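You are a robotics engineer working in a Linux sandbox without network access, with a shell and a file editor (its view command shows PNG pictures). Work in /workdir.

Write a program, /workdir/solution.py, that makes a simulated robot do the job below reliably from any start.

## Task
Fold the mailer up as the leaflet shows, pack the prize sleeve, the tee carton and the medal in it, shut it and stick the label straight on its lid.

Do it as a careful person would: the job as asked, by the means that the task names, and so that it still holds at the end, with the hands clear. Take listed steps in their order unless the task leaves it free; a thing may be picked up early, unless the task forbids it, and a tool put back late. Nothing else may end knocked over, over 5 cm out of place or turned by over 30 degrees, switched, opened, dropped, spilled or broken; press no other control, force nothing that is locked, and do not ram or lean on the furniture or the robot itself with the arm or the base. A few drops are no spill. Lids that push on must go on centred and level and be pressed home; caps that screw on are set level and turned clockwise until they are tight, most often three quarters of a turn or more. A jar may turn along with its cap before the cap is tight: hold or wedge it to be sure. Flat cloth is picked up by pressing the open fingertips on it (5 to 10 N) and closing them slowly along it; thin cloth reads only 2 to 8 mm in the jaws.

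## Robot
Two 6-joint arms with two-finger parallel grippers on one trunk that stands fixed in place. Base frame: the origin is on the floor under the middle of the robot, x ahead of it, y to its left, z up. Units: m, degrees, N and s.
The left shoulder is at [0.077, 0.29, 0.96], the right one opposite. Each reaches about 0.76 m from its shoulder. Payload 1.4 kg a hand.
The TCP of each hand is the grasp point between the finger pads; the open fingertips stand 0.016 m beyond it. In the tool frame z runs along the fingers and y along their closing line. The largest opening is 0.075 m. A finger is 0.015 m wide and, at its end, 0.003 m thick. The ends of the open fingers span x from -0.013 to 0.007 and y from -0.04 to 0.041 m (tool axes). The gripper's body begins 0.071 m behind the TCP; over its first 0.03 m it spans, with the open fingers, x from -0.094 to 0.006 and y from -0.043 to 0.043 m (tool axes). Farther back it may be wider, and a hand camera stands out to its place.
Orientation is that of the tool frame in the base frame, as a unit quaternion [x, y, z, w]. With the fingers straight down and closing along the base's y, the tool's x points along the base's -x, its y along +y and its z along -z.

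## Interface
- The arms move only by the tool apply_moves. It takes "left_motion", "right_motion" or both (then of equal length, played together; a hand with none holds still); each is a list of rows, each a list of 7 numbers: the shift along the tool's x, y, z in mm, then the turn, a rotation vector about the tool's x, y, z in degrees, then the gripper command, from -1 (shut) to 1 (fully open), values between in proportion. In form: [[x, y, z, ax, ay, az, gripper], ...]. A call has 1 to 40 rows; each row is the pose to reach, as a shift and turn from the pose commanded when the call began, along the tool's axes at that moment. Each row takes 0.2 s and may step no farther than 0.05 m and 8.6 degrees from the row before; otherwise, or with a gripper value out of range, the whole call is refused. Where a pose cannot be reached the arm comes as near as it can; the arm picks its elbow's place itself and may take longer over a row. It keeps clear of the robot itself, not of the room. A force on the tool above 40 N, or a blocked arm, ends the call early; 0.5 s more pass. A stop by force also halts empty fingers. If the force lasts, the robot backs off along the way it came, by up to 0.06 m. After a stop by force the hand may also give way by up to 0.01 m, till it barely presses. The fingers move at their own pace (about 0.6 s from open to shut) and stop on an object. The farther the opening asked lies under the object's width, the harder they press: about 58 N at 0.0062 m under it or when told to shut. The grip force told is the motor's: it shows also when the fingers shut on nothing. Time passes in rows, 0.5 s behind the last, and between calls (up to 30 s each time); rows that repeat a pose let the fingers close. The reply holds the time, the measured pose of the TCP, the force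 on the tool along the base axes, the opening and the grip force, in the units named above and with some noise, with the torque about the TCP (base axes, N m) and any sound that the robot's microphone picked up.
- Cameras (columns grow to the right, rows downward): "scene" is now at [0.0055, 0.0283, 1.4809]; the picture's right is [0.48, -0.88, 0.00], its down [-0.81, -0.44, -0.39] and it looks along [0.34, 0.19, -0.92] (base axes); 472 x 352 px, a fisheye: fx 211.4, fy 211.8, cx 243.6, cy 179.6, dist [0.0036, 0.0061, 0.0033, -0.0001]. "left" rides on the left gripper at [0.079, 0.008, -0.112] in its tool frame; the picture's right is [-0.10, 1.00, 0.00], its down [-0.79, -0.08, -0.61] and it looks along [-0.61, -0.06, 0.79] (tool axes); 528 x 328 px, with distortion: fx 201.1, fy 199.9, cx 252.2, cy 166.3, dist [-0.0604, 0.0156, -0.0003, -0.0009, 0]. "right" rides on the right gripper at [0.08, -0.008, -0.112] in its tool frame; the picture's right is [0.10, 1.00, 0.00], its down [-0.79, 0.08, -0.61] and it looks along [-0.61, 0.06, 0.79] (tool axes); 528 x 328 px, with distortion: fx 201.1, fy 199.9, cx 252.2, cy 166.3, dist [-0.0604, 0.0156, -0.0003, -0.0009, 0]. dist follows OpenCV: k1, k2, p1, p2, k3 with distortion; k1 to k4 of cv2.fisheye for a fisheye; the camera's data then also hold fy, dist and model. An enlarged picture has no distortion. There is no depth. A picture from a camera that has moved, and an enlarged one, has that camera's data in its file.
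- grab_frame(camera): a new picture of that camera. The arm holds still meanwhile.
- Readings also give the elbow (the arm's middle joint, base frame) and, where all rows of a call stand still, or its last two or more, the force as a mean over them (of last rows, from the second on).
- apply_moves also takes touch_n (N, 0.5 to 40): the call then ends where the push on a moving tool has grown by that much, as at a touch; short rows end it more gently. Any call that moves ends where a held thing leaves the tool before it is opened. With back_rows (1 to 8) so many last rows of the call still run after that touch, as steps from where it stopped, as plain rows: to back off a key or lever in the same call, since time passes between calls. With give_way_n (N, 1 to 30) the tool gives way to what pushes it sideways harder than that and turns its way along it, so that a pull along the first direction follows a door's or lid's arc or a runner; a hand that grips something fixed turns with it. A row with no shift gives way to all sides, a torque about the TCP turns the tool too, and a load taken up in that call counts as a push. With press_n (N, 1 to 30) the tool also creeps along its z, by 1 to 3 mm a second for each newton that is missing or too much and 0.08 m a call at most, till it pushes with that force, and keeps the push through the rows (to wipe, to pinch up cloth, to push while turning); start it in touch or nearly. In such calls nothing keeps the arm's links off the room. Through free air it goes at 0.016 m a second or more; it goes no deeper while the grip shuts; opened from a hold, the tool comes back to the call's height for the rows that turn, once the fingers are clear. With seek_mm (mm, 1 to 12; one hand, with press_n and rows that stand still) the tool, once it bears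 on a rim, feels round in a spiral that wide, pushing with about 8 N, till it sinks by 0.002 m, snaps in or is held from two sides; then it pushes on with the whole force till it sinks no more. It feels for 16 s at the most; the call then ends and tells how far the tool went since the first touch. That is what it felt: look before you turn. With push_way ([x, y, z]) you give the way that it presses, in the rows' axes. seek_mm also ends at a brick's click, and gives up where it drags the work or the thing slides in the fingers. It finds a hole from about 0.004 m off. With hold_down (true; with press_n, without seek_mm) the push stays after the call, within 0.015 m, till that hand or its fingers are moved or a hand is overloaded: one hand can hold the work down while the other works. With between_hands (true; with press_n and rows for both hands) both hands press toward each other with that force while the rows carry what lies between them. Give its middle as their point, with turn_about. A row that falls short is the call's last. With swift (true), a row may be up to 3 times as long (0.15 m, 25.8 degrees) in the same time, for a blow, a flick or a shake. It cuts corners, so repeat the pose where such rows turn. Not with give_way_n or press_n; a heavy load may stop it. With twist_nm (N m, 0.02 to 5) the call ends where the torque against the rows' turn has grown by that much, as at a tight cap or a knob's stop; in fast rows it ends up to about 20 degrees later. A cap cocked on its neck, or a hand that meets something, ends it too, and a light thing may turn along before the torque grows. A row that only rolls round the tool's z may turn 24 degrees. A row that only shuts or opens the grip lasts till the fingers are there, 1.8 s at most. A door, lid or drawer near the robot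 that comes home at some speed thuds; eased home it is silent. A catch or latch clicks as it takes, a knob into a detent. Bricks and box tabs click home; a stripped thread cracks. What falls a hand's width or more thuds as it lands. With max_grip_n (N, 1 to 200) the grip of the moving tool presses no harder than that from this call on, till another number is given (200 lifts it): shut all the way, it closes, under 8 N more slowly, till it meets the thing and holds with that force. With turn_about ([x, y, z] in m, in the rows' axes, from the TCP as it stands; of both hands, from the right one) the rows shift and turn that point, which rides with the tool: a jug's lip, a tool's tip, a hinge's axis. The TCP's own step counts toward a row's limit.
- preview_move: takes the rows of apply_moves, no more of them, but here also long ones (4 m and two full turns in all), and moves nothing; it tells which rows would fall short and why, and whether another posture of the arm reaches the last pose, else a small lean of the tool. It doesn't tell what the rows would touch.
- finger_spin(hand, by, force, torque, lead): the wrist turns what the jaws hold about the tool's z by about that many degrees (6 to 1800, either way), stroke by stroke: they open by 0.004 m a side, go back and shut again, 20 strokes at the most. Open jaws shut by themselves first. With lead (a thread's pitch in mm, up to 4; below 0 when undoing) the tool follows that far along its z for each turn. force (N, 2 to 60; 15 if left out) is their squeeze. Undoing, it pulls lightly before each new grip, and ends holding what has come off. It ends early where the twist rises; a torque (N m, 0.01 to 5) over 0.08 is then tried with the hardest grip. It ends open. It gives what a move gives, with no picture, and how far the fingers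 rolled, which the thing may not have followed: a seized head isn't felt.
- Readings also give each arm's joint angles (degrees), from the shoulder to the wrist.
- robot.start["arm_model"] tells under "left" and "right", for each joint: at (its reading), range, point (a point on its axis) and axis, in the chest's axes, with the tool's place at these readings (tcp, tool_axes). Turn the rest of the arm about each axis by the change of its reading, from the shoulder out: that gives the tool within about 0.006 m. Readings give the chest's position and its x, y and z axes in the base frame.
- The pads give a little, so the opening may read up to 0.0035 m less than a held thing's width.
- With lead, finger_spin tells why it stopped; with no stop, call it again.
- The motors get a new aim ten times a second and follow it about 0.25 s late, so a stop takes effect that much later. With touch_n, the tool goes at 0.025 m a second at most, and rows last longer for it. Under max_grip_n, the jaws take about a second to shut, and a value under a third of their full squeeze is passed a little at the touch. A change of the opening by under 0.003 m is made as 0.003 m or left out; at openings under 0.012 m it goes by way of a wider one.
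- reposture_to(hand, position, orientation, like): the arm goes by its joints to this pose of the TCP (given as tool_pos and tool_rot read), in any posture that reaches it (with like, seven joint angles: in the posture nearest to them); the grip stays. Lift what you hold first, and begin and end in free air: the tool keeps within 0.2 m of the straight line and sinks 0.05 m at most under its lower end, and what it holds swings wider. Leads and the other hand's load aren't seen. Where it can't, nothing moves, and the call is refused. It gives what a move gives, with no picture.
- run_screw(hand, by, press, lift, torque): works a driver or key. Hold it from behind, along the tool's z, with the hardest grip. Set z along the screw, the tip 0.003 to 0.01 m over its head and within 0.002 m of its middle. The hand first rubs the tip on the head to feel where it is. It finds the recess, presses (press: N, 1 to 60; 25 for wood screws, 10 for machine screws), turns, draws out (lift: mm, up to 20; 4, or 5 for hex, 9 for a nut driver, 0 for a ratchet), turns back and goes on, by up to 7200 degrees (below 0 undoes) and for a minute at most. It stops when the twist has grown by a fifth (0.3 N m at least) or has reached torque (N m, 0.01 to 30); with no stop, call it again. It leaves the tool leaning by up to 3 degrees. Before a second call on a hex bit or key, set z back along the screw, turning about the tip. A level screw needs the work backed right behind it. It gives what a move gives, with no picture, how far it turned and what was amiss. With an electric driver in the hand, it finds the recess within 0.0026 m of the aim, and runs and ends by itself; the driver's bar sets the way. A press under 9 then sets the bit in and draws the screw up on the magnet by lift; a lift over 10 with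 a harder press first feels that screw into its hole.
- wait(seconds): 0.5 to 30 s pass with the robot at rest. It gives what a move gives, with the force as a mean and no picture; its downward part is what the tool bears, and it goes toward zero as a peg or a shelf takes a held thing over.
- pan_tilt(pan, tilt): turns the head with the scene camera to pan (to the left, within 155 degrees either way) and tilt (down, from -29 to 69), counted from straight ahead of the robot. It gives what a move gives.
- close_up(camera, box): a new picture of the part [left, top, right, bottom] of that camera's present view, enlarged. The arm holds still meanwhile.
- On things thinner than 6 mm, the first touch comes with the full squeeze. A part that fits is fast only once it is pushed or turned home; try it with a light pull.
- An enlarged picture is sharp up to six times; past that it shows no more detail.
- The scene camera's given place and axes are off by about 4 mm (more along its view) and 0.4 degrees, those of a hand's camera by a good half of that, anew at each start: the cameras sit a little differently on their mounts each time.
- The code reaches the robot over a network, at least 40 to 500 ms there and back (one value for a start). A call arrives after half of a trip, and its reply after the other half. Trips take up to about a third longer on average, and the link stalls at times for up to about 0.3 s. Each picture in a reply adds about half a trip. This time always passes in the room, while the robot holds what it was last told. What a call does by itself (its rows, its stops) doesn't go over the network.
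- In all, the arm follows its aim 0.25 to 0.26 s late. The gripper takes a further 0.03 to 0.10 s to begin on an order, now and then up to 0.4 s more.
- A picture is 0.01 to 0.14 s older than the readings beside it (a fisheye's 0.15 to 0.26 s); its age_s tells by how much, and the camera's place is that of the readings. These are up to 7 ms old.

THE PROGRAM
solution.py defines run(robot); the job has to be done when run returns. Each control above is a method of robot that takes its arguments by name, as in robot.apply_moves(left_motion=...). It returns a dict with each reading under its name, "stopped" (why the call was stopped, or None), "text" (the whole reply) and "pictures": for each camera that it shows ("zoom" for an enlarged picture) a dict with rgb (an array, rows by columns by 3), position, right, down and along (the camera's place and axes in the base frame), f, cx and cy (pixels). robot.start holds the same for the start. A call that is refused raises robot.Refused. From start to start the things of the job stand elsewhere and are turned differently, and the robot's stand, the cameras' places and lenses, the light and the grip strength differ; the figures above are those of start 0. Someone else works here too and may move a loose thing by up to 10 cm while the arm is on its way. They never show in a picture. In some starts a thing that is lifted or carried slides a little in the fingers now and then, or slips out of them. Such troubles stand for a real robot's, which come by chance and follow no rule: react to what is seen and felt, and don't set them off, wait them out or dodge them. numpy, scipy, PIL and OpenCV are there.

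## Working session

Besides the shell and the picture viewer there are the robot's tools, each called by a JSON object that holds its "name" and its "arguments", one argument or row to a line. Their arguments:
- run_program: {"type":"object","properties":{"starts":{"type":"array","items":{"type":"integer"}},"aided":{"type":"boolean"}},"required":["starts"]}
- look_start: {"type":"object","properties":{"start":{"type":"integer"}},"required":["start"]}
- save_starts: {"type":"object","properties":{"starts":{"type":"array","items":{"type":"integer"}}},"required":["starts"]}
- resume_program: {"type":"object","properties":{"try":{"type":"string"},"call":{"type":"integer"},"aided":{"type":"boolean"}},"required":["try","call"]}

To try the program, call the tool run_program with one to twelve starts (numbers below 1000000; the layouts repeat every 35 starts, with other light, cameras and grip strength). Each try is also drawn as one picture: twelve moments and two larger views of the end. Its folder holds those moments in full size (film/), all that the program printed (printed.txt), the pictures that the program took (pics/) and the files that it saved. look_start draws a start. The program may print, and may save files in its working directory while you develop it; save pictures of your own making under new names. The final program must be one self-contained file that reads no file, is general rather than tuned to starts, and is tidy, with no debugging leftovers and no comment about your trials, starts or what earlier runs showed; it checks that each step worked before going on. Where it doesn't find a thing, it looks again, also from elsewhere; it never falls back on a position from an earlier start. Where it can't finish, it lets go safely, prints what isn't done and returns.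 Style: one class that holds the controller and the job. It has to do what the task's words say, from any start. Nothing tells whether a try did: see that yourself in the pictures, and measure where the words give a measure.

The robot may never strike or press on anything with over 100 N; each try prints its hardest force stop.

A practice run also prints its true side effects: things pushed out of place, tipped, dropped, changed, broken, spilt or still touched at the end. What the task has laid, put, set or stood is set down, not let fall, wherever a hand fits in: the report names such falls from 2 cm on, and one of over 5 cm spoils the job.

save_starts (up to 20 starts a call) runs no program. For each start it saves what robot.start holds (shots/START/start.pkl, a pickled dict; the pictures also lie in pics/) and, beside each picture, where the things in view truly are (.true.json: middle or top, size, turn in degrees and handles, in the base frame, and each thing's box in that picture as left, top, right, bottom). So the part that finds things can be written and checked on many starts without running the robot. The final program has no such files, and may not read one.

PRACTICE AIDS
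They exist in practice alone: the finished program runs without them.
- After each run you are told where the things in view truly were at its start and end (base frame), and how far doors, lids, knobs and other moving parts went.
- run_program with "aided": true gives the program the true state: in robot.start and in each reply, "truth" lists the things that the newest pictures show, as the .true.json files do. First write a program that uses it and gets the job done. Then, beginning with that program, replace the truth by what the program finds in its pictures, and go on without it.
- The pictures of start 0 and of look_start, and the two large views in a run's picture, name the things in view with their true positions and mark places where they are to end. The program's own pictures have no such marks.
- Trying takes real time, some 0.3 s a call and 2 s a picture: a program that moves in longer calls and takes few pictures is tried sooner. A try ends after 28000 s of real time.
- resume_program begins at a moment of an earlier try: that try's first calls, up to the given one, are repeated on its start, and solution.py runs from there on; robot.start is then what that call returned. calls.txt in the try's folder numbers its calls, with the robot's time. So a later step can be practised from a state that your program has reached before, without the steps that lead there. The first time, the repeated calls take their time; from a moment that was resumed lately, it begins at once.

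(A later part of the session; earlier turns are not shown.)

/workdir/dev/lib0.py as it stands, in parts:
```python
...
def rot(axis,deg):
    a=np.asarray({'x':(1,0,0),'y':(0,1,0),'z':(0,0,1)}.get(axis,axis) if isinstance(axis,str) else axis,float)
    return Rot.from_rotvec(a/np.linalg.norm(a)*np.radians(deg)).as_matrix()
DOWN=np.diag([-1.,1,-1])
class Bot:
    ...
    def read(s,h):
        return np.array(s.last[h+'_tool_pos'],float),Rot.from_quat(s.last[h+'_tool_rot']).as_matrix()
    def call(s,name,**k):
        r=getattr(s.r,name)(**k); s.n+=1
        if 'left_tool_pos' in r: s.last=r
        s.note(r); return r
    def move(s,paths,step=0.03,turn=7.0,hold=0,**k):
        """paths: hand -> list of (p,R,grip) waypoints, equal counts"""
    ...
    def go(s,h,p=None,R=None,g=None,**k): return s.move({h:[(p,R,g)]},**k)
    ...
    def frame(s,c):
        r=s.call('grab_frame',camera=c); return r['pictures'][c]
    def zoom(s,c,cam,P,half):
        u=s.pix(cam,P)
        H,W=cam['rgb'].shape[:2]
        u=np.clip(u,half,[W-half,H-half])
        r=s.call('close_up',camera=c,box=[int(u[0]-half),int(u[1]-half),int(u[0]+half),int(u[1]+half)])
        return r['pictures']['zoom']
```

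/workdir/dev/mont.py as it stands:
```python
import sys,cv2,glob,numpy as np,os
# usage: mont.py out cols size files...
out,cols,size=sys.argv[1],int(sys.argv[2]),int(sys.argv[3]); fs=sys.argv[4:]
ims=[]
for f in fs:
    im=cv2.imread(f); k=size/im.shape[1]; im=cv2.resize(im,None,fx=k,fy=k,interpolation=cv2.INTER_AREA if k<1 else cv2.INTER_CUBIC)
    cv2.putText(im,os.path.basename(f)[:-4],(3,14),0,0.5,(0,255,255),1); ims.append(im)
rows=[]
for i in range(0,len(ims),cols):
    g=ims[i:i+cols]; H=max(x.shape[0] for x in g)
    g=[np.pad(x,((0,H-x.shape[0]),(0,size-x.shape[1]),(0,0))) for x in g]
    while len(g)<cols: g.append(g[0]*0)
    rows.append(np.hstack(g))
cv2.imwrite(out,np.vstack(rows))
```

View /workdir/t.png

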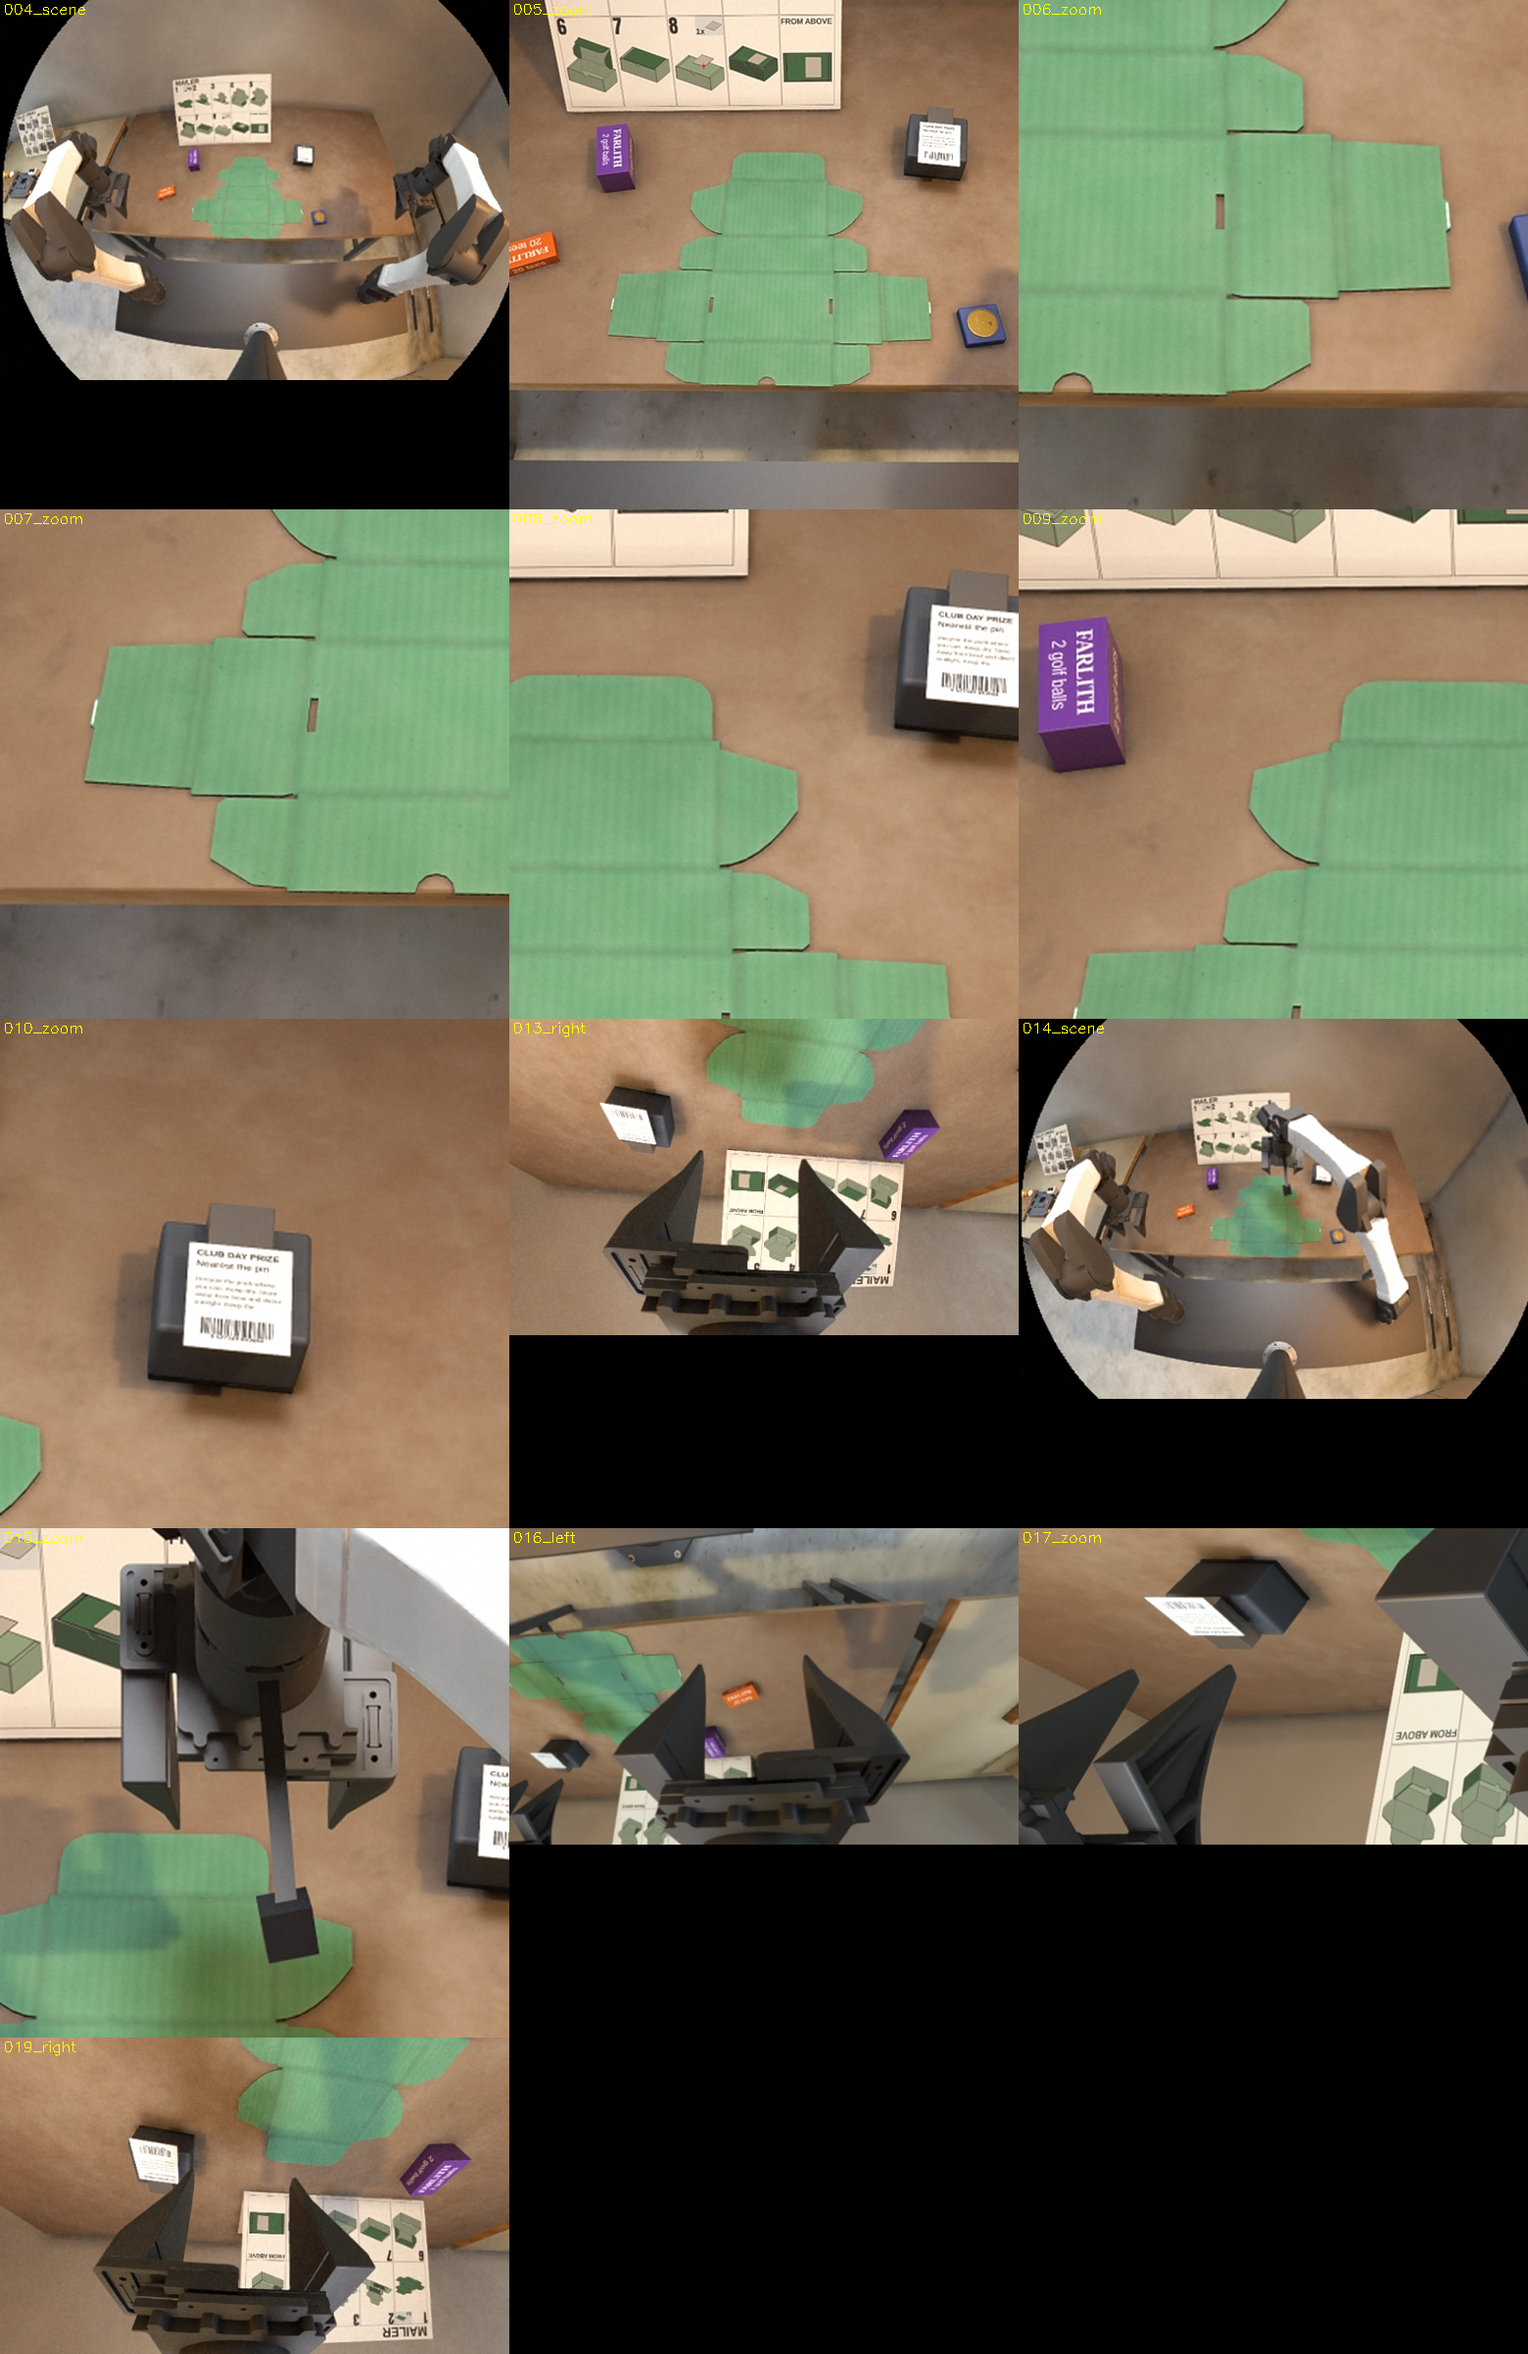

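```bash
cd /workdir; cat > dev/kin.py <<'E'
import numpy as np, pickle
from scipy.spatial.transform import Rotation as Rot
def rv(a,deg): return Rot.from_rotvec(np.asarray(a)*np.radians(deg)).as_matrix()
def zero(m):
    P=[np.array(p,float) for p in m['point']]; A=[np.array(a,float) for a in m['axis']]; t=np.array(m['tcp']); T=np.array(m['tool_axes']).T
    tgt=[0,0,0,90,0,90,0]
    for i in (0,1,3,4,5,6):
        R=rv(A[i]/np.linalg.norm(A[i]),tgt[i]-m['at'][i])
        for j in range(i+1,7): P[j]=P[i]+R@(P[j]-P[i]); A[j]=R@A[j]
        t=P[i]+R@(t-P[i]); T=R@T
    return P,A,t,T
if __name__=='__main__':
    np.set_printoptions(precision=4,suppress=True)
    for s in (0,5):
        st=pickle.load(open(f'shots/{s}/start.pkl','rb'))
        for h in('left','right'):
            P,A,t,T=zero(st['arm_model'][h]); print(h); print(np.hstack([P,A])); print(t,T.ravel())
E
python3 dev/kin.py
cat > dev/e2.py <<'E'
def run(robot):
    b=Bot(robot)
    r=b.move({'left':[([0.25,0.42,0.98],DOWN,1)],'right':[([0.25,-0.3,0.98],DOWN,1)]},hold=2)
    b.call('pan_tilt',pan=0,tilt=45)
    cam=b.frame('scene')
    for box in ([190,105,240,155],[228,105,278,155],[190,130,240,180],[228,130,278,180]):
        b.call('close_up',camera='scene',box=box)
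    # tool z along +y, seen from the head
    R0=rot('x',80)@DOWN
    for R in (R0@rot('z',-30),R0@rot('z',60)):
      for g in (1,-1):
        r=b.go('right',[0.32,0.05,1.17],R,g,hold=3); print(r['text'].split('right_tool_pos')[1])
        cam=b.frame('scene')
        b.zoom('scene',cam,np.array(r['right_tool_pos'])-R[:,2]*0.06-R[:,0]*0.02,70)
E
cat dev/lib0.py dev/e2.py > solution.py
```

```text
left
[[ 0.06    0.3    -0.0409  0.      0.     -1.    ]
 [ 0.08    0.3     0.     -0.      1.      0.    ]
 [ 0.08    0.3     0.      0.      0.      0.    ]
 [ 0.08    0.3     0.264  -0.      1.      0.    ]
 [ 0.3251  0.3     0.324  -0.      1.      0.    ]
 [ 0.3991  0.3     0.3635  0.      0.0001  1.0001]
 [ 0.4344  0.3     0.3239 -1.     -0.      0.0001]]
[0.5653 0.3    0.28  ] [-0.0001 -0.      1.     -0.0001  1.      0.     -1.     -0.0001 -0.0001]
right
[[ 0.06   -0.3    -0.0409  0.      0.      1.    ]
 [ 0.08   -0.2999  0.     -0.0001  1.      0.    ]
 [ 0.08   -0.2999  0.      0.      0.      0.    ]
 [ 0.08   -0.3     0.264  -0.0001  1.      0.    ]
 [ 0.325  -0.3     0.324  -0.0001  1.      0.    ]
 [ 0.399  -0.3     0.3635  0.      0.0001 -1.    ]
 [ 0.4343 -0.3     0.324   1.      0.      0.    ]]
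[ 0.5653 -0.3     0.2801] [ 0.     -0.      1.      0.0001  1.      0.     -1.      0.      0.    ]
left
[[ 0.06    0.3    -0.0409  0.      0.     -1.    ]
 [ 0.08    0.3     0.      0.0001  1.      0.    ]
 [ 0.08    0.3     0.      0.      0.      0.    ]
 [ 0.08    0.3     0.264   0.0001  1.     -0.    ]
 [ 0.325   0.2999  0.324   0.0001  1.     -0.    ]
 [ 0.399   0.3     0.3634  0.0001 -0.      1.    ]
 [ 0.4343  0.3     0.324  -1.      0.0001 -0.    ]]
[0.5653 0.2999 0.28  ] [-0.      0.0001  1.     -0.      1.     -0.0001 -1.     -0.0001  0.    ]
right
[[ 0.06   -0.3    -0.0409  0.      0.      1.    ]
 [ 0.0801 -0.3     0.      0.      1.      0.    ]
 [ 0.0801 -0.3     0.      0.      0.      0.    ]
 [ 0.08   -0.2999  0.2639  0.      1.     -0.    ]
 [ 0.325  -0.3     0.3239  0.      1.     -0.    ]
 [ 0.3991 -0.3     0.3635 -0.0001 -0.     -0.9999]
 [ 0.4343 -0.3     0.324   1.     -0.0001 -0.0001]]
[ 0.5653 -0.3     0.28  ] [-0.0001  0.0001  1.      0.0001  1.     -0.0001 -1.      0.0001 -0.0001]
```

{"name": "run_program", "arguments": {
  "starts": [12]
}}

```text
start 12: the program ran to its end; ended at 18 s after 19 calls; force stops 0; side effects: none; picture: runs/006_start12/film.png
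truly, at the start (base frame, m): mailer middle [0.384, 0.056, 0.741], turned -91.0 degrees; prize sleeve middle [0.609, 0.286, 0.761], turned -170.0 degrees; mailer inside top [0.388, 0.056, 0.743], turned -91.0 degrees; tee carton middle [0.455, 0.383, 0.749], turned 111.0 degrees; medal middle [0.355, -0.209, 0.749], turned -172.0 degrees; label middle [0.602, -0.17, 0.804], turned -97.0 degrees; mailer right front ear middle [0.307, -0.044, 0.741], turned to -0.0 degrees (shut 90.0, open 0.0); mailer right outer wall middle [0.383, -0.056, 0.741], turned to -0.0 degrees (shut 90.0, open 0.0); mailer right wall top middle [0.383, -0.088, 0.741], turned to -0.0 degrees (shut 90.0, open 0.0); mailer front wall middle [0.307, 0.057, 0.741], turned to 0.0 degrees (shut 90.0, open 0.0); mailer right inner wall middle [0.382, -0.119, 0.741], turned to -0.0 degrees (shut 90.0, open 0.0); mailer right back ear middle [0.459, -0.046, 0.741], turned to 0.0 degrees (shut 90.0, open 0.0); mailer left front ear middle [0.309, 0.158, 0.741], turned to -0.0 degrees (shut 90.0, open 0.0); mailer back wall middle [0.462, 0.055, 0.741], turned to -0.0 degrees (shut 90.0, open 0.0); mailer left outer wall middle [0.385, 0.168, 0.741], turned to -0.0 degrees (shut 90.0, open 0.0); mailer right lid wing middle [0.537, -0.038, 0.741], turned to 0.0 degrees (shut 90.0, open 0.0)
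truly, at the end (base frame, m): mailer middle [0.384, 0.056, 0.741], turned -91.0 degrees; prize sleeve middle [0.609, 0.286, 0.761], turned -170.0 degrees; mailer inside top [0.388, 0.056, 0.743], turned -91.0 degrees; tee carton middle [0.455, 0.383, 0.749], turned 111.0 degrees; medal middle [0.355, -0.209, 0.749], turned -172.0 degrees; label middle [0.602, -0.17, 0.804], turned -97.0 degrees; mailer left inner wall middle [0.386, 0.231, 0.741], turned to -0.0 degrees (shut 90.0, open 0.0); mailer left wall top middle [0.386, 0.2, 0.741], turned to -0.0 degrees (shut 90.0, open 0.0); mailer left front ear middle [0.309, 0.158, 0.741], turned to -0.0 degrees (shut 90.0, open 0.0); mailer left outer wall middle [0.385, 0.168, 0.741], turned to -0.0 degrees (shut 90.0, open 0.0); mailer left back ear middle [0.461, 0.156, 0.741], turned to 0.0 degrees (shut 90.0, open 0.0); mailer front wall middle [0.307, 0.057, 0.741], turned to 0.0 degrees (shut 90.0, open 0.0); mailer right front ear middle [0.307, -0.044, 0.741], turned to -0.0 degrees (shut 90.0, open 0.0); mailer right outer wall middle [0.383, -0.056, 0.741], turned to -0.0 degrees (shut 90.0, open 0.0)
truly, parts that move: mailer right front ear turns from 90 (shut) to 0 (open) degrees: -0 at the start, -0 to -0 on the way, -0 at the end; mailer right outer wall turns from 90 (shut) to 0 (open) degrees: -0 at the start, -0 to -0 on the way, -0 at the end; mailer right wall top turns from 90 (shut) to 0 (open) degrees: -0 at the start, -0 to -0 on the way, -0 at the end; mailer front wall turns from 90 (shut) to 0 (open) degrees: 0 at the start, 0 to 0 on the way, 0 at the end; mailer right inner wall turns from 90 (shut) to 0 (open) degrees: -0 at the start, -0 to -0 on the way, -0 at the end; mailer right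 back ear turns from 90 (shut) to 0 (open) degrees: 0 at the start, 0 to 0 on the way, 0 at the end; mailer left front ear turns from 90 (shut) to 0 (open) degrees: -0 at the start, -0 to -0 on the way, -0 at the end; mailer back wall turns from 90 (shut) to 0 (open) degrees: -0 at the start, -0 to -0 on the way, -0 at the end
: [0.3212, 0.0489, 1.1708]
right_tool_rot: [-0.199, 0.742, 0.618, 0.17]
right_ft_force: [0.3, -0.3, 0.8]
right_mean force: [-0.17, -0.12, 0.33]
right_wrist_torque: [-0.03, -0.01, 0.02]
right_width: 0.075
right_finger_force: 0.0
right_joint angles: [32.4, 2.6, 0.0, 96.2, 9.9, 34.1, 44.0]
right_elbow: [0.0871, -0.283, 1.2239]
right joints allow a turn about the tool's z of: [70.0, -160.0]
chest position: [-0.0, 0.0, 0.9601]
chest axes: [[1.0, 0.0, 0.0], [0.0, 1.0, 0.0], [0.0, 0.0, 1.0]]
head pan, tilt: [0.1, 45.0]
: [0.3207, 0.0493, 1.1705]
right_tool_rot: [-0.196, 0.74, 0.621, 0.167]
right_ft_force: [0.3, 0.7, 0.7]
right_mean force: [0.2, 0.21, 0.45]
right_wrist_torque: [-0.01, 0.02, 0.01]
right_width: 0.0
right_finger_force: 38.1
right_joint angles: [32.4, 2.5, 0.0, 96.8, 8.6, 33.8, 45.0]
right_elbow: [0.0871, -0.283, 1.2239]
right joints allow a turn about the tool's z of: [70.0, -160.0]
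chest position: [-0.0, 0.0, 0.9601]
chest axes: [[1.0, 0.0, 0.0], [0.0, 1.0, 0.0], [0.0, 0.0, 1.0]]
head pan, tilt: [0.1, 45.0]
: [0.321, 0.049, 1.1668]
right_tool_rot: [0.297, 0.714, 0.583, -0.249]
right_ft_force: [-0.6, -0.3, -0.2]
right_wrist_torque: [-0.03, 0.0, -0.03]
right_width: 0.0698
right_finger_force: 0.1
right_joint angles: [31.5, 1.1, 0.0, 109.2, 1.0, 32.7, 117.5]
right_elbow: [0.0809, -0.287, 1.2238]
right hand out of reach, approached as far as the arm can: row 12 (row 12: joint 6 at its end (1 is at the shoulder); short by 0.002 m and 8.0 degrees)
right joints allow a turn about the tool's z of: [0.0, -240.0]
chest position: [-0.0, 0.0, 0.9601]
chest axes: [[1.0, 0.0, 0.0], [0.0, 1.0, 0.0], [0.0, 0.0, 1.0]]
head pan, tilt: [0.1, 45.0]
: [0.3214, 0.0491, 1.1679]
right_tool_rot: [0.296, 0.714, 0.584, -0.248]
right_ft_force: [-0.5, 1.0, 0.7]
right_mean force: [0.04, 0.35, -0.33]
right_wrist_torque: [-0.04, -0.01, 0.01]
right_width: 0.0
right_finger_force: 40.6
right_joint angles: [31.5, 1.1, 0.0, 109.0, 1.1, 32.7, 117.5]
right_elbow: [0.0809, -0.287, 1.2238]
right joints allow a turn about the tool's z of: [0.0, -240.0]
chest position: [-0.0, 0.0, 0.9601]
chest axes: [[1.0, 0.0, 0.0], [0.0, 1.0, 0.0], [0.0, 0.0, 1.0]]
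head pan, tilt: [0.1, 45.0]
```

```bash
cd /workdir; python3 dev/mont.py t.png 2 620 $(ls runs/006_start12/pics/*zoom.png | head -4);python3 dev/mont.py t2.png 2 620 $(ls runs/006_start12/pics/*zoom.png | tail -4)
```

```text
(no output)
```

View /workdir/t.png

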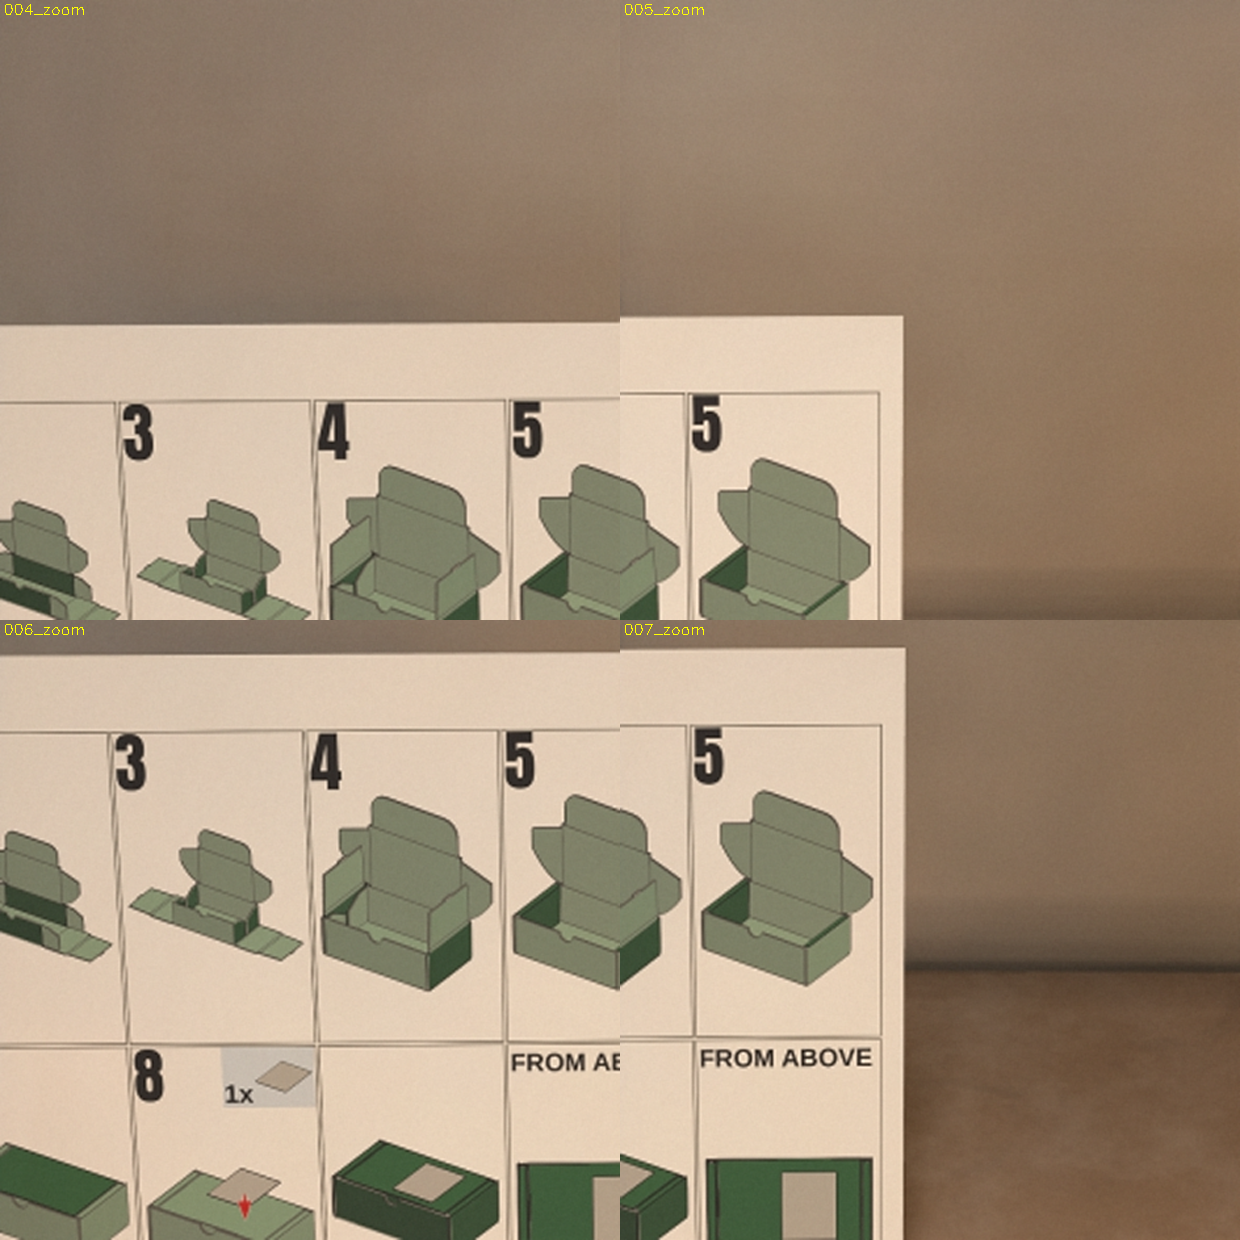

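View /workdir/t2.png

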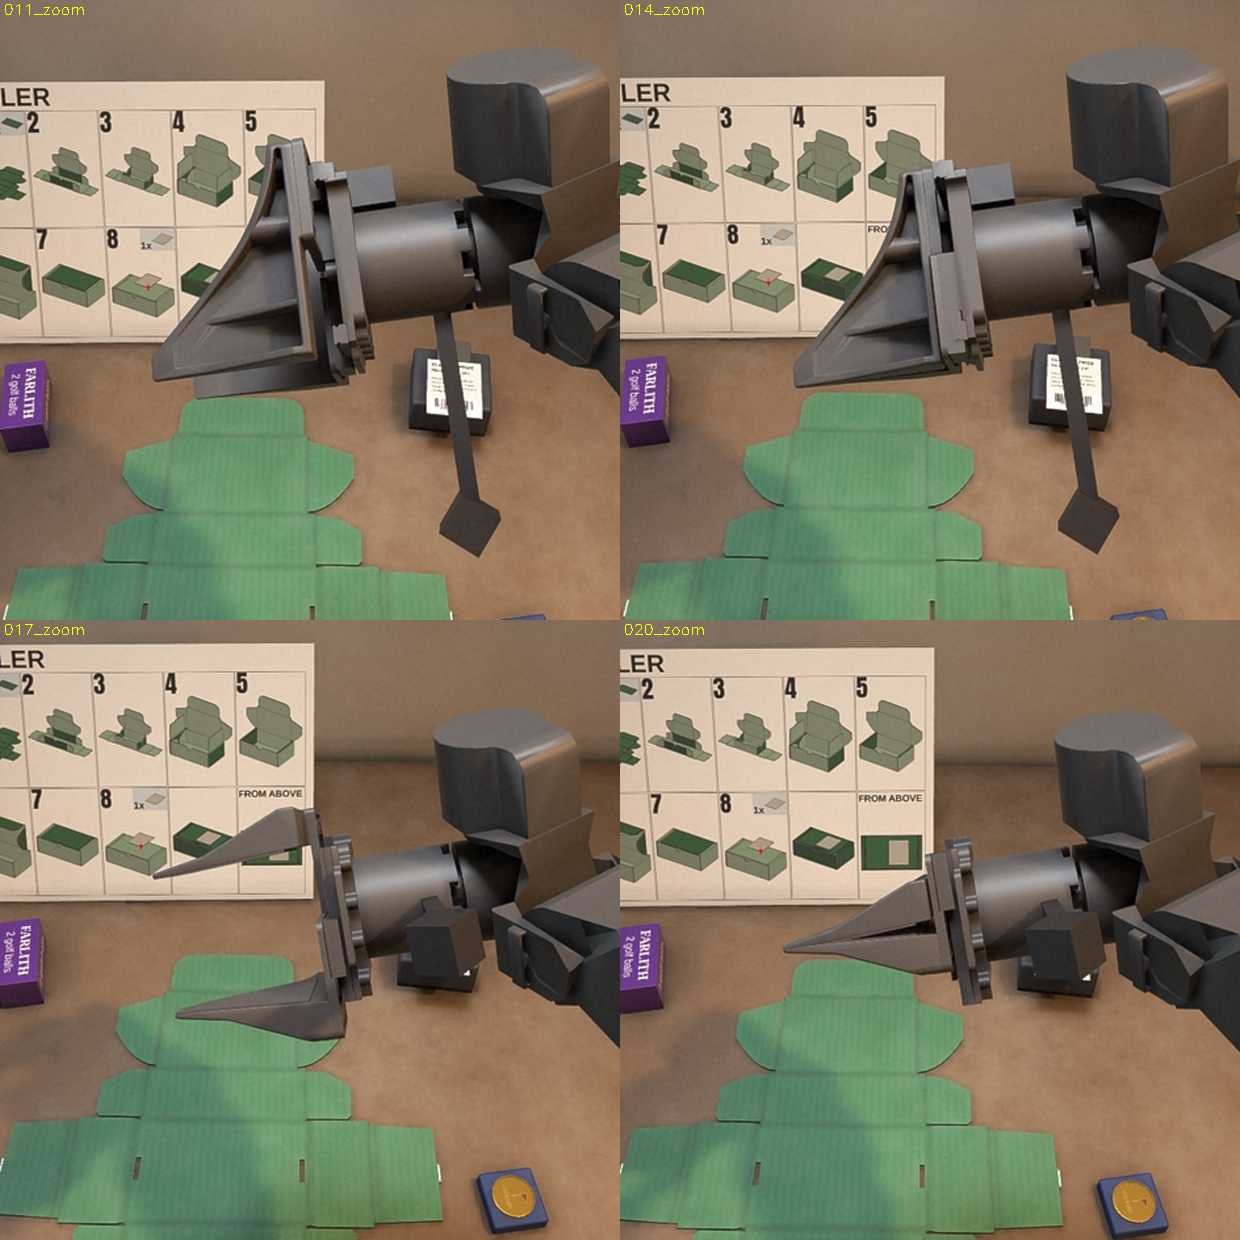

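```bash
cd /workdir; cat > dev/cam.py <<'E'
import numpy as np, json, cv2
def load(f):
    c=json.load(open(f[:-4]+'.json')); c={k:(np.array(v) if isinstance(v,list) else v) for k,v in c.items()}
    c['rgb']=cv2.imread(f)[:,:,::-1].copy(); return c
def proj(c,P):
    d=np.asarray(P)-c['position']; x,y,z=d@c['right'],d@c['down'],d@c['along']
    if c.get('model')=='fisheye':
        r=np.hypot(x,y)+1e-12; th=np.arctan2(r,z); k=c['dist']; t=th*(1+k[0]*th**2+k[1]*th**4+k[2]*th**6+k[3]*th**8); x,y=t*x/r,t*y/r
    else:
        x,y=x/z,y/z
        if 'dist' in c:
            k=c['dist']; r2=x*x+y*y; f=1+k[0]*r2+k[1]*r2*r2
            x,y=x*f+2*k[2]*x*y+k[3]*(r2+2*x*x),y*f+k[2]*(r2+2*y*y)+2*k[3]*x*y
    return np.stack([c['cx']+c['f']*x,c['cy']+c.get('fy',c['f'])*y],-1)
def ortho(c,O,ex,ey,xr,yr,res):
    xs=np.arange(xr[0],xr[1],res); ys=np.arange(yr[1],yr[0],-res)
    X,Y=np.meshgrid(xs,ys); P=O+X[...,None]*ex/1000+Y[...,None]*ey/1000
    u=proj(c,P).astype(np.float32)
    return cv2.remap(c['rgb'],u[...,0],u[...,1],cv2.INTER_CUBIC)
def grid(im,xr,yr,res,st=10):
    im=im.copy(); ov=im.copy()
    for x in range(int(np.ceil(xr[0]/st))*st,int(xr[1]),st):
        u=int(round((x-xr[0])/res)); cv2.line(ov,(u,0),(u,im.shape[0]),(255,255,255) if x%50 else (255,0,0),1)
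    for y in range(int(np.ceil(yr[0]/st))*st,int(yr[1]),st):
        v=int(round((yr[1]-y)/res)); cv2.line(ov,(0,v),(im.shape[1],v),(255,255,255) if y%50 else (255,0,0),1)
    im=cv2.addWeighted(im,0.75,ov,0.25,0)
    for x in range(int(np.ceil(xr[0]/st))*st,int(xr[1]),st*2): cv2.putText(im,str(x),(int((x-xr[0])/res)-8,12),0,0.38,(255,255,0),1)
    for y in range(int(np.ceil(yr[0]/st))*st,int(yr[1]),st*2): cv2.putText(im,str(y),(0,int((yr[1]-y)/res)+4),0,0.38,(255,255,0),1)
    return im
E
cat > dev/o1.py <<'E'
import sys; sys.path.insert(0,'dev')
from cam import *
a=np.radians(-91); ex=np.array([np.cos(a),np.sin(a),0]); ey=np.array([-np.sin(a),np.cos(a),0]); O=np.array([0.384,0.056,0.7428])
xr=(-20,220); yr=(-120,265); res=0.25
A=ortho(load('runs/005_start12/pics/006_zoom.png'),O,ex,ey,xr,yr,res); B=ortho(load('runs/005_start12/pics/008_zoom.png'),O,ex,ey,xr,yr,res)
k=int((yr[1]-90)/res); A[:k]=B[:k]
cv2.imwrite('t.png',grid(A,xr,yr,res)[:,:,::-1])
E
python3 dev/o1.py
```

```text
(no output)
```

View /workdir/t.png

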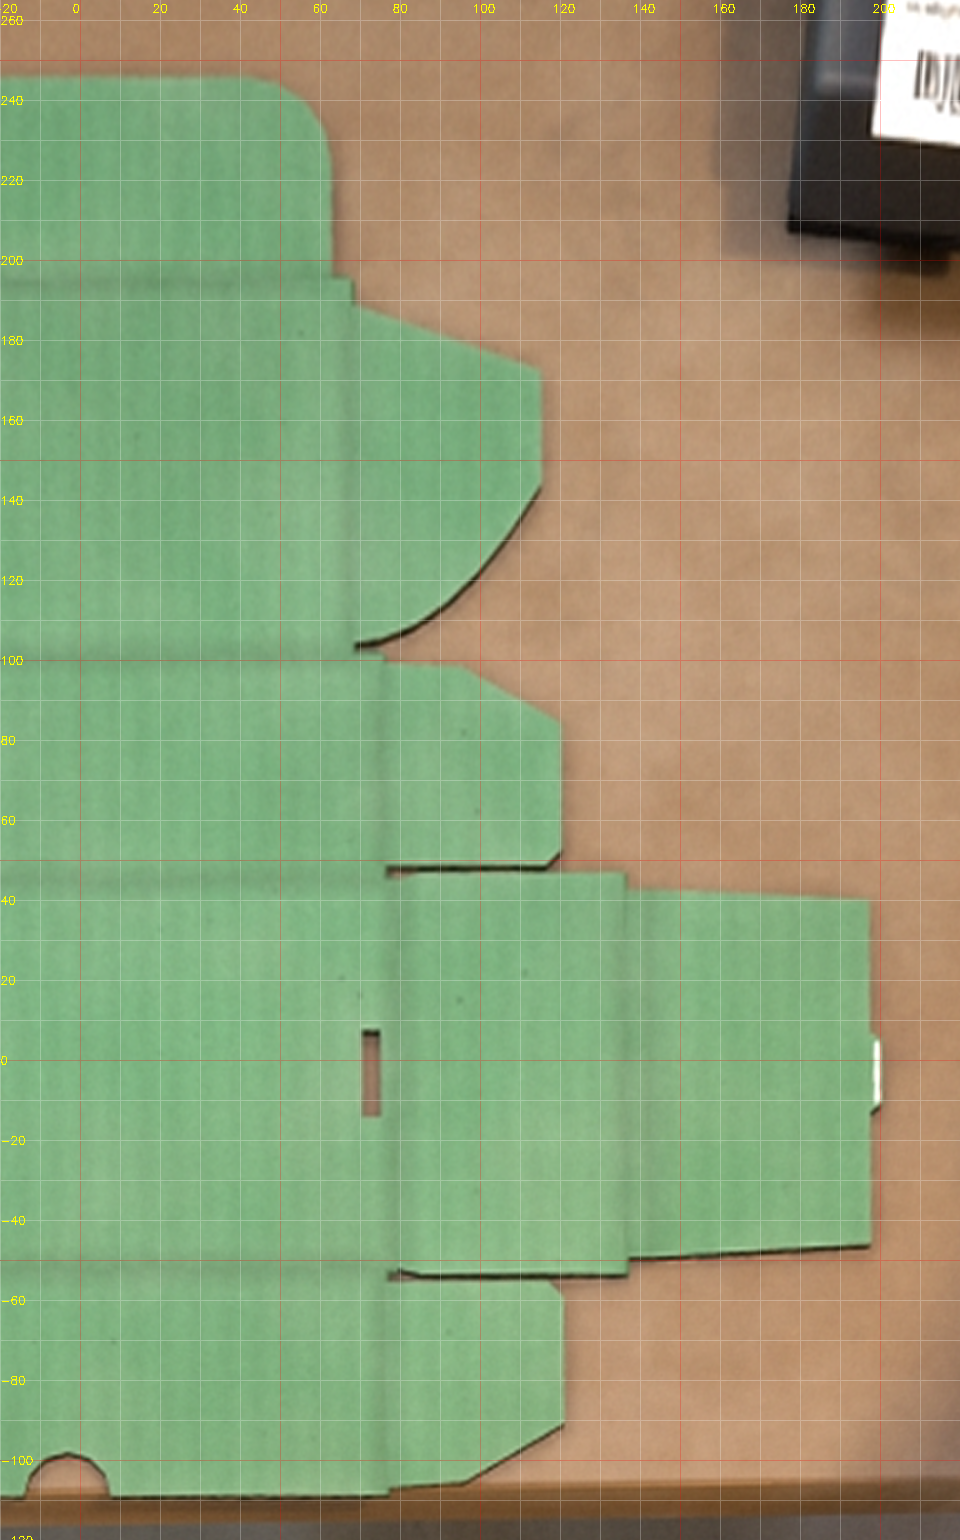

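```bash
cd /workdir; cat > dev/kin2.py <<'E'
QMIN=np.array([-148,-88,2,-88,2,-118.]); QMAX=np.array([173,118,175,88,178,118.])
def chain(h):
    s=1 if h=='left' else -1
    P=np.array([[.06,.3*s,.96],[.08,.3*s,.96],[.08,.3*s,1.224],[.325,.3*s,1.284],[.399,.3*s,1.284],[.399,.3*s,1.284]])
    A=np.array([[0,0,-s],[0,1,0],[0,1,0],[0,1,0],[0,0,s],[-s,0,0.]])
    return P,A,np.array([.5653,.3*s,1.24]),np.array([[0,0,1.],[0,1,0],[-1,0,0]])
Q0=np.array([0,0,90,0,90,0.])
def fk(h,q,full=False):
    P,A,t,T=chain(h); R=np.eye(3); o=np.zeros(3); Ps=[];As=[]
    for i in range(6):
        Ps.append(R@P[i]+o); As.append(R@A[i])
        Ri=Rot.from_rotvec(A[i]*np.radians(q[i]-Q0[i])).as_matrix()
        o=o+R@(P[i]-Ri@P[i]); R=R@Ri
    if full: return R@t+o,R@T,np.array(Ps),np.array(As)
    return R@t+o,R@T
def ik(h,p,R):
    s=1 if h=='left' else -1
    W=np.asarray(p)-0.044*R[:,0]-0.1663*R[:,2]-[.06,.3*s,.96]
    a=np.arctan2(W[1],W[0]); Rz=rot('z',np.degrees(a)); L=Rz.T@R; z=L[:,2]
    yaw=np.arcsin(np.clip(z[1],-1,1)); pitch=np.arctan2(-z[2],z[0])
    u=np.hypot(W[0],W[1])-0.02-0.074*np.cos(pitch); v=W[2]+0.074*np.sin(pitch)
    l1,l2=0.264,np.hypot(.245,.06); d=np.hypot(u,v); c=(d*d-l1*l1-l2*l2)/(2*l1*l2)
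    if abs(c)>1: return None
    e=np.arccos(c); q2=np.arctan2(u,v)-np.arctan2(l2*np.sin(e),l1+l2*np.cos(e)); q4=e+np.arctan2(.06,.245)
    q5=pitch-q2-(q4-np.pi/2)
    M=(rot('y',np.degrees(pitch))@rot('z',np.degrees(yaw))).T@L
    roll=np.arctan2(M[2,1],M[1,1])
    q=np.degrees([-s*a,q2,q4,q5,np.pi/2+s*yaw,-s*roll]); q[3]=(q[3]+180)%360-180
    return q
def margin(h,p,R):
    q=ik(h,p,R)
    if q is None: return -99
    m=np.minimum(q-QMIN,QMAX-q); m[2]=min(m[2],(q[2]-20))
    return m.min()
def joints(r,h):
    q=r[h+'_joint angles']; return np.array([q[0],q[1],*q[3:]])
E
cat > dev/t_kin.py <<'E'
exec(open('dev/lib0.py').read()); exec(open('dev/kin2.py').read())
np.set_printoptions(precision=4,suppress=True)
print(fk('right',[32.4,2.6,96.2,9.9,34.1,44.0])[0], ik('right',[0.3212, 0.0489, 1.1708],Rot.from_quat([-0.199, 0.742, 0.618, 0.17]).as_matrix()))
q=[20,30,80,50,60,30]; print(ik('left',*fk('left',q)))
for z in (0.76,0.82,0.88):
  for tilt in (0,20,40):
    print('z',z,'tilt outward',tilt,'max radius, camera in / sideways / out:',end=' ')
    for roll in (0,90,115):
        ok=[r for r in np.arange(0.1,0.8,0.005) if margin('left',[.06+r,.3,z],rot('y',-tilt)@rot('z',roll)@DOWN)>2]
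        print((round(min(ok),3),round(max(ok),3)) if ok else None,end=' ')
    print()
E
python3 dev/t_kin.py | sed 's/np.float64//g'
cat > dev/e3.py <<'E'
def run(robot):
    b=Bot(robot); rng=np.random.default_rng(1); log=[]
    park={'left':[0.22,0.45,0.98],'right':[0.22,-0.45,0.98]}
    b.move({h:[(park[h],DOWN,1)] for h in park},hold=2)
    b.call('pan_tilt',pan=0,tilt=60)
    cam=b.frame('scene'); m=np.array(b.truth['mailer']['centre'])
    log.append(('scene',b.zoom('scene',cam,m+[0.07,0,0],66),None,None))
    for h in park:
        s=1 if h=='left' else -1; n=0
        while n<16:
            p=m+[rng.uniform(-0.05,0.15),rng.uniform(-0.08,0.18)*s,rng.uniform(0.07,0.16)]
            R=rot('z',rng.uniform(-100,40)*s)@rot('y',rng.uniform(-40,25))@rot('x',rng.uniform(-35,35))@DOWN
            if margin(h,p,R)<6: continue
            c=p+R@[0.08,0,-0.112]; al=R@[-0.61,0,0.79]; hit=c+al*(0.74-c[2])/al[2]
            if al[2]>-0.6 or np.linalg.norm(hit-m-[0.05,0,0])>0.2: continue
            n+=1
            r=b.go(h,p,R,1 if n%4 else -1,hold=4)
            if 'reach' in r['text'] or r['stopped']: print(r['text'])
            cam=b.frame(h)
            log.append((h,cam,{k:v for k,v in b.last.items() if k!='pictures'},(p,R)))
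        b.go(h,[0.3,0.25*s,0.98],DOWN,1); b.go(h,park[h],DOWN,1)
    pickle.dump((log,b.truth),open('calib.pkl','wb'))
E
cat dev/lib0.py dev/kin2.py dev/e3.py > solution.py
```

```text
[0.3211 0.0491 1.1701] [32.3782  2.5253 96.1489  9.9328 34.1602 44.0392]
[20. 30. 80. 50. 60. 30.]
z 0.76 tilt outward 0 max radius, camera in / sideways / out: ((0.1), (0.485)) ((0.1), (0.53)) ((0.12), (0.55)) 
z 0.76 tilt outward 20 max radius, camera in / sideways / out: ((0.15), (0.57)) ((0.185), (0.61)) ((0.205), (0.63)) 
z 0.76 tilt outward 40 max radius, camera in / sideways / out: ((0.235), (0.655)) ((0.26), (0.685)) ((0.275), (0.7)) 
z 0.82 tilt outward 0 max radius, camera in / sideways / out: ((0.1), (0.48)) ((0.1), (0.52)) ((0.1), (0.54)) 
z 0.82 tilt outward 20 max radius, camera in / sideways / out: ((0.1), (0.565)) ((0.12), (0.605)) ((0.16), (0.625)) 
z 0.82 tilt outward 40 max radius, camera in / sideways / out: ((0.205), (0.65)) ((0.25), (0.685)) ((0.275), (0.7)) 
z 0.88 tilt outward 0 max radius, camera in / sideways / out: ((0.1), (0.46)) ((0.1), (0.5)) ((0.1), (0.52)) 
z 0.88 tilt outward 20 max radius, camera in / sideways / out: ((0.1), (0.545)) ((0.1), (0.59)) ((0.1), (0.61)) 
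z 0.88 tilt outward 40 max radius, camera in / sideways / out: ((0.105), (0.635)) ((0.1), (0.675)) ((0.1), (0.69)) 
```

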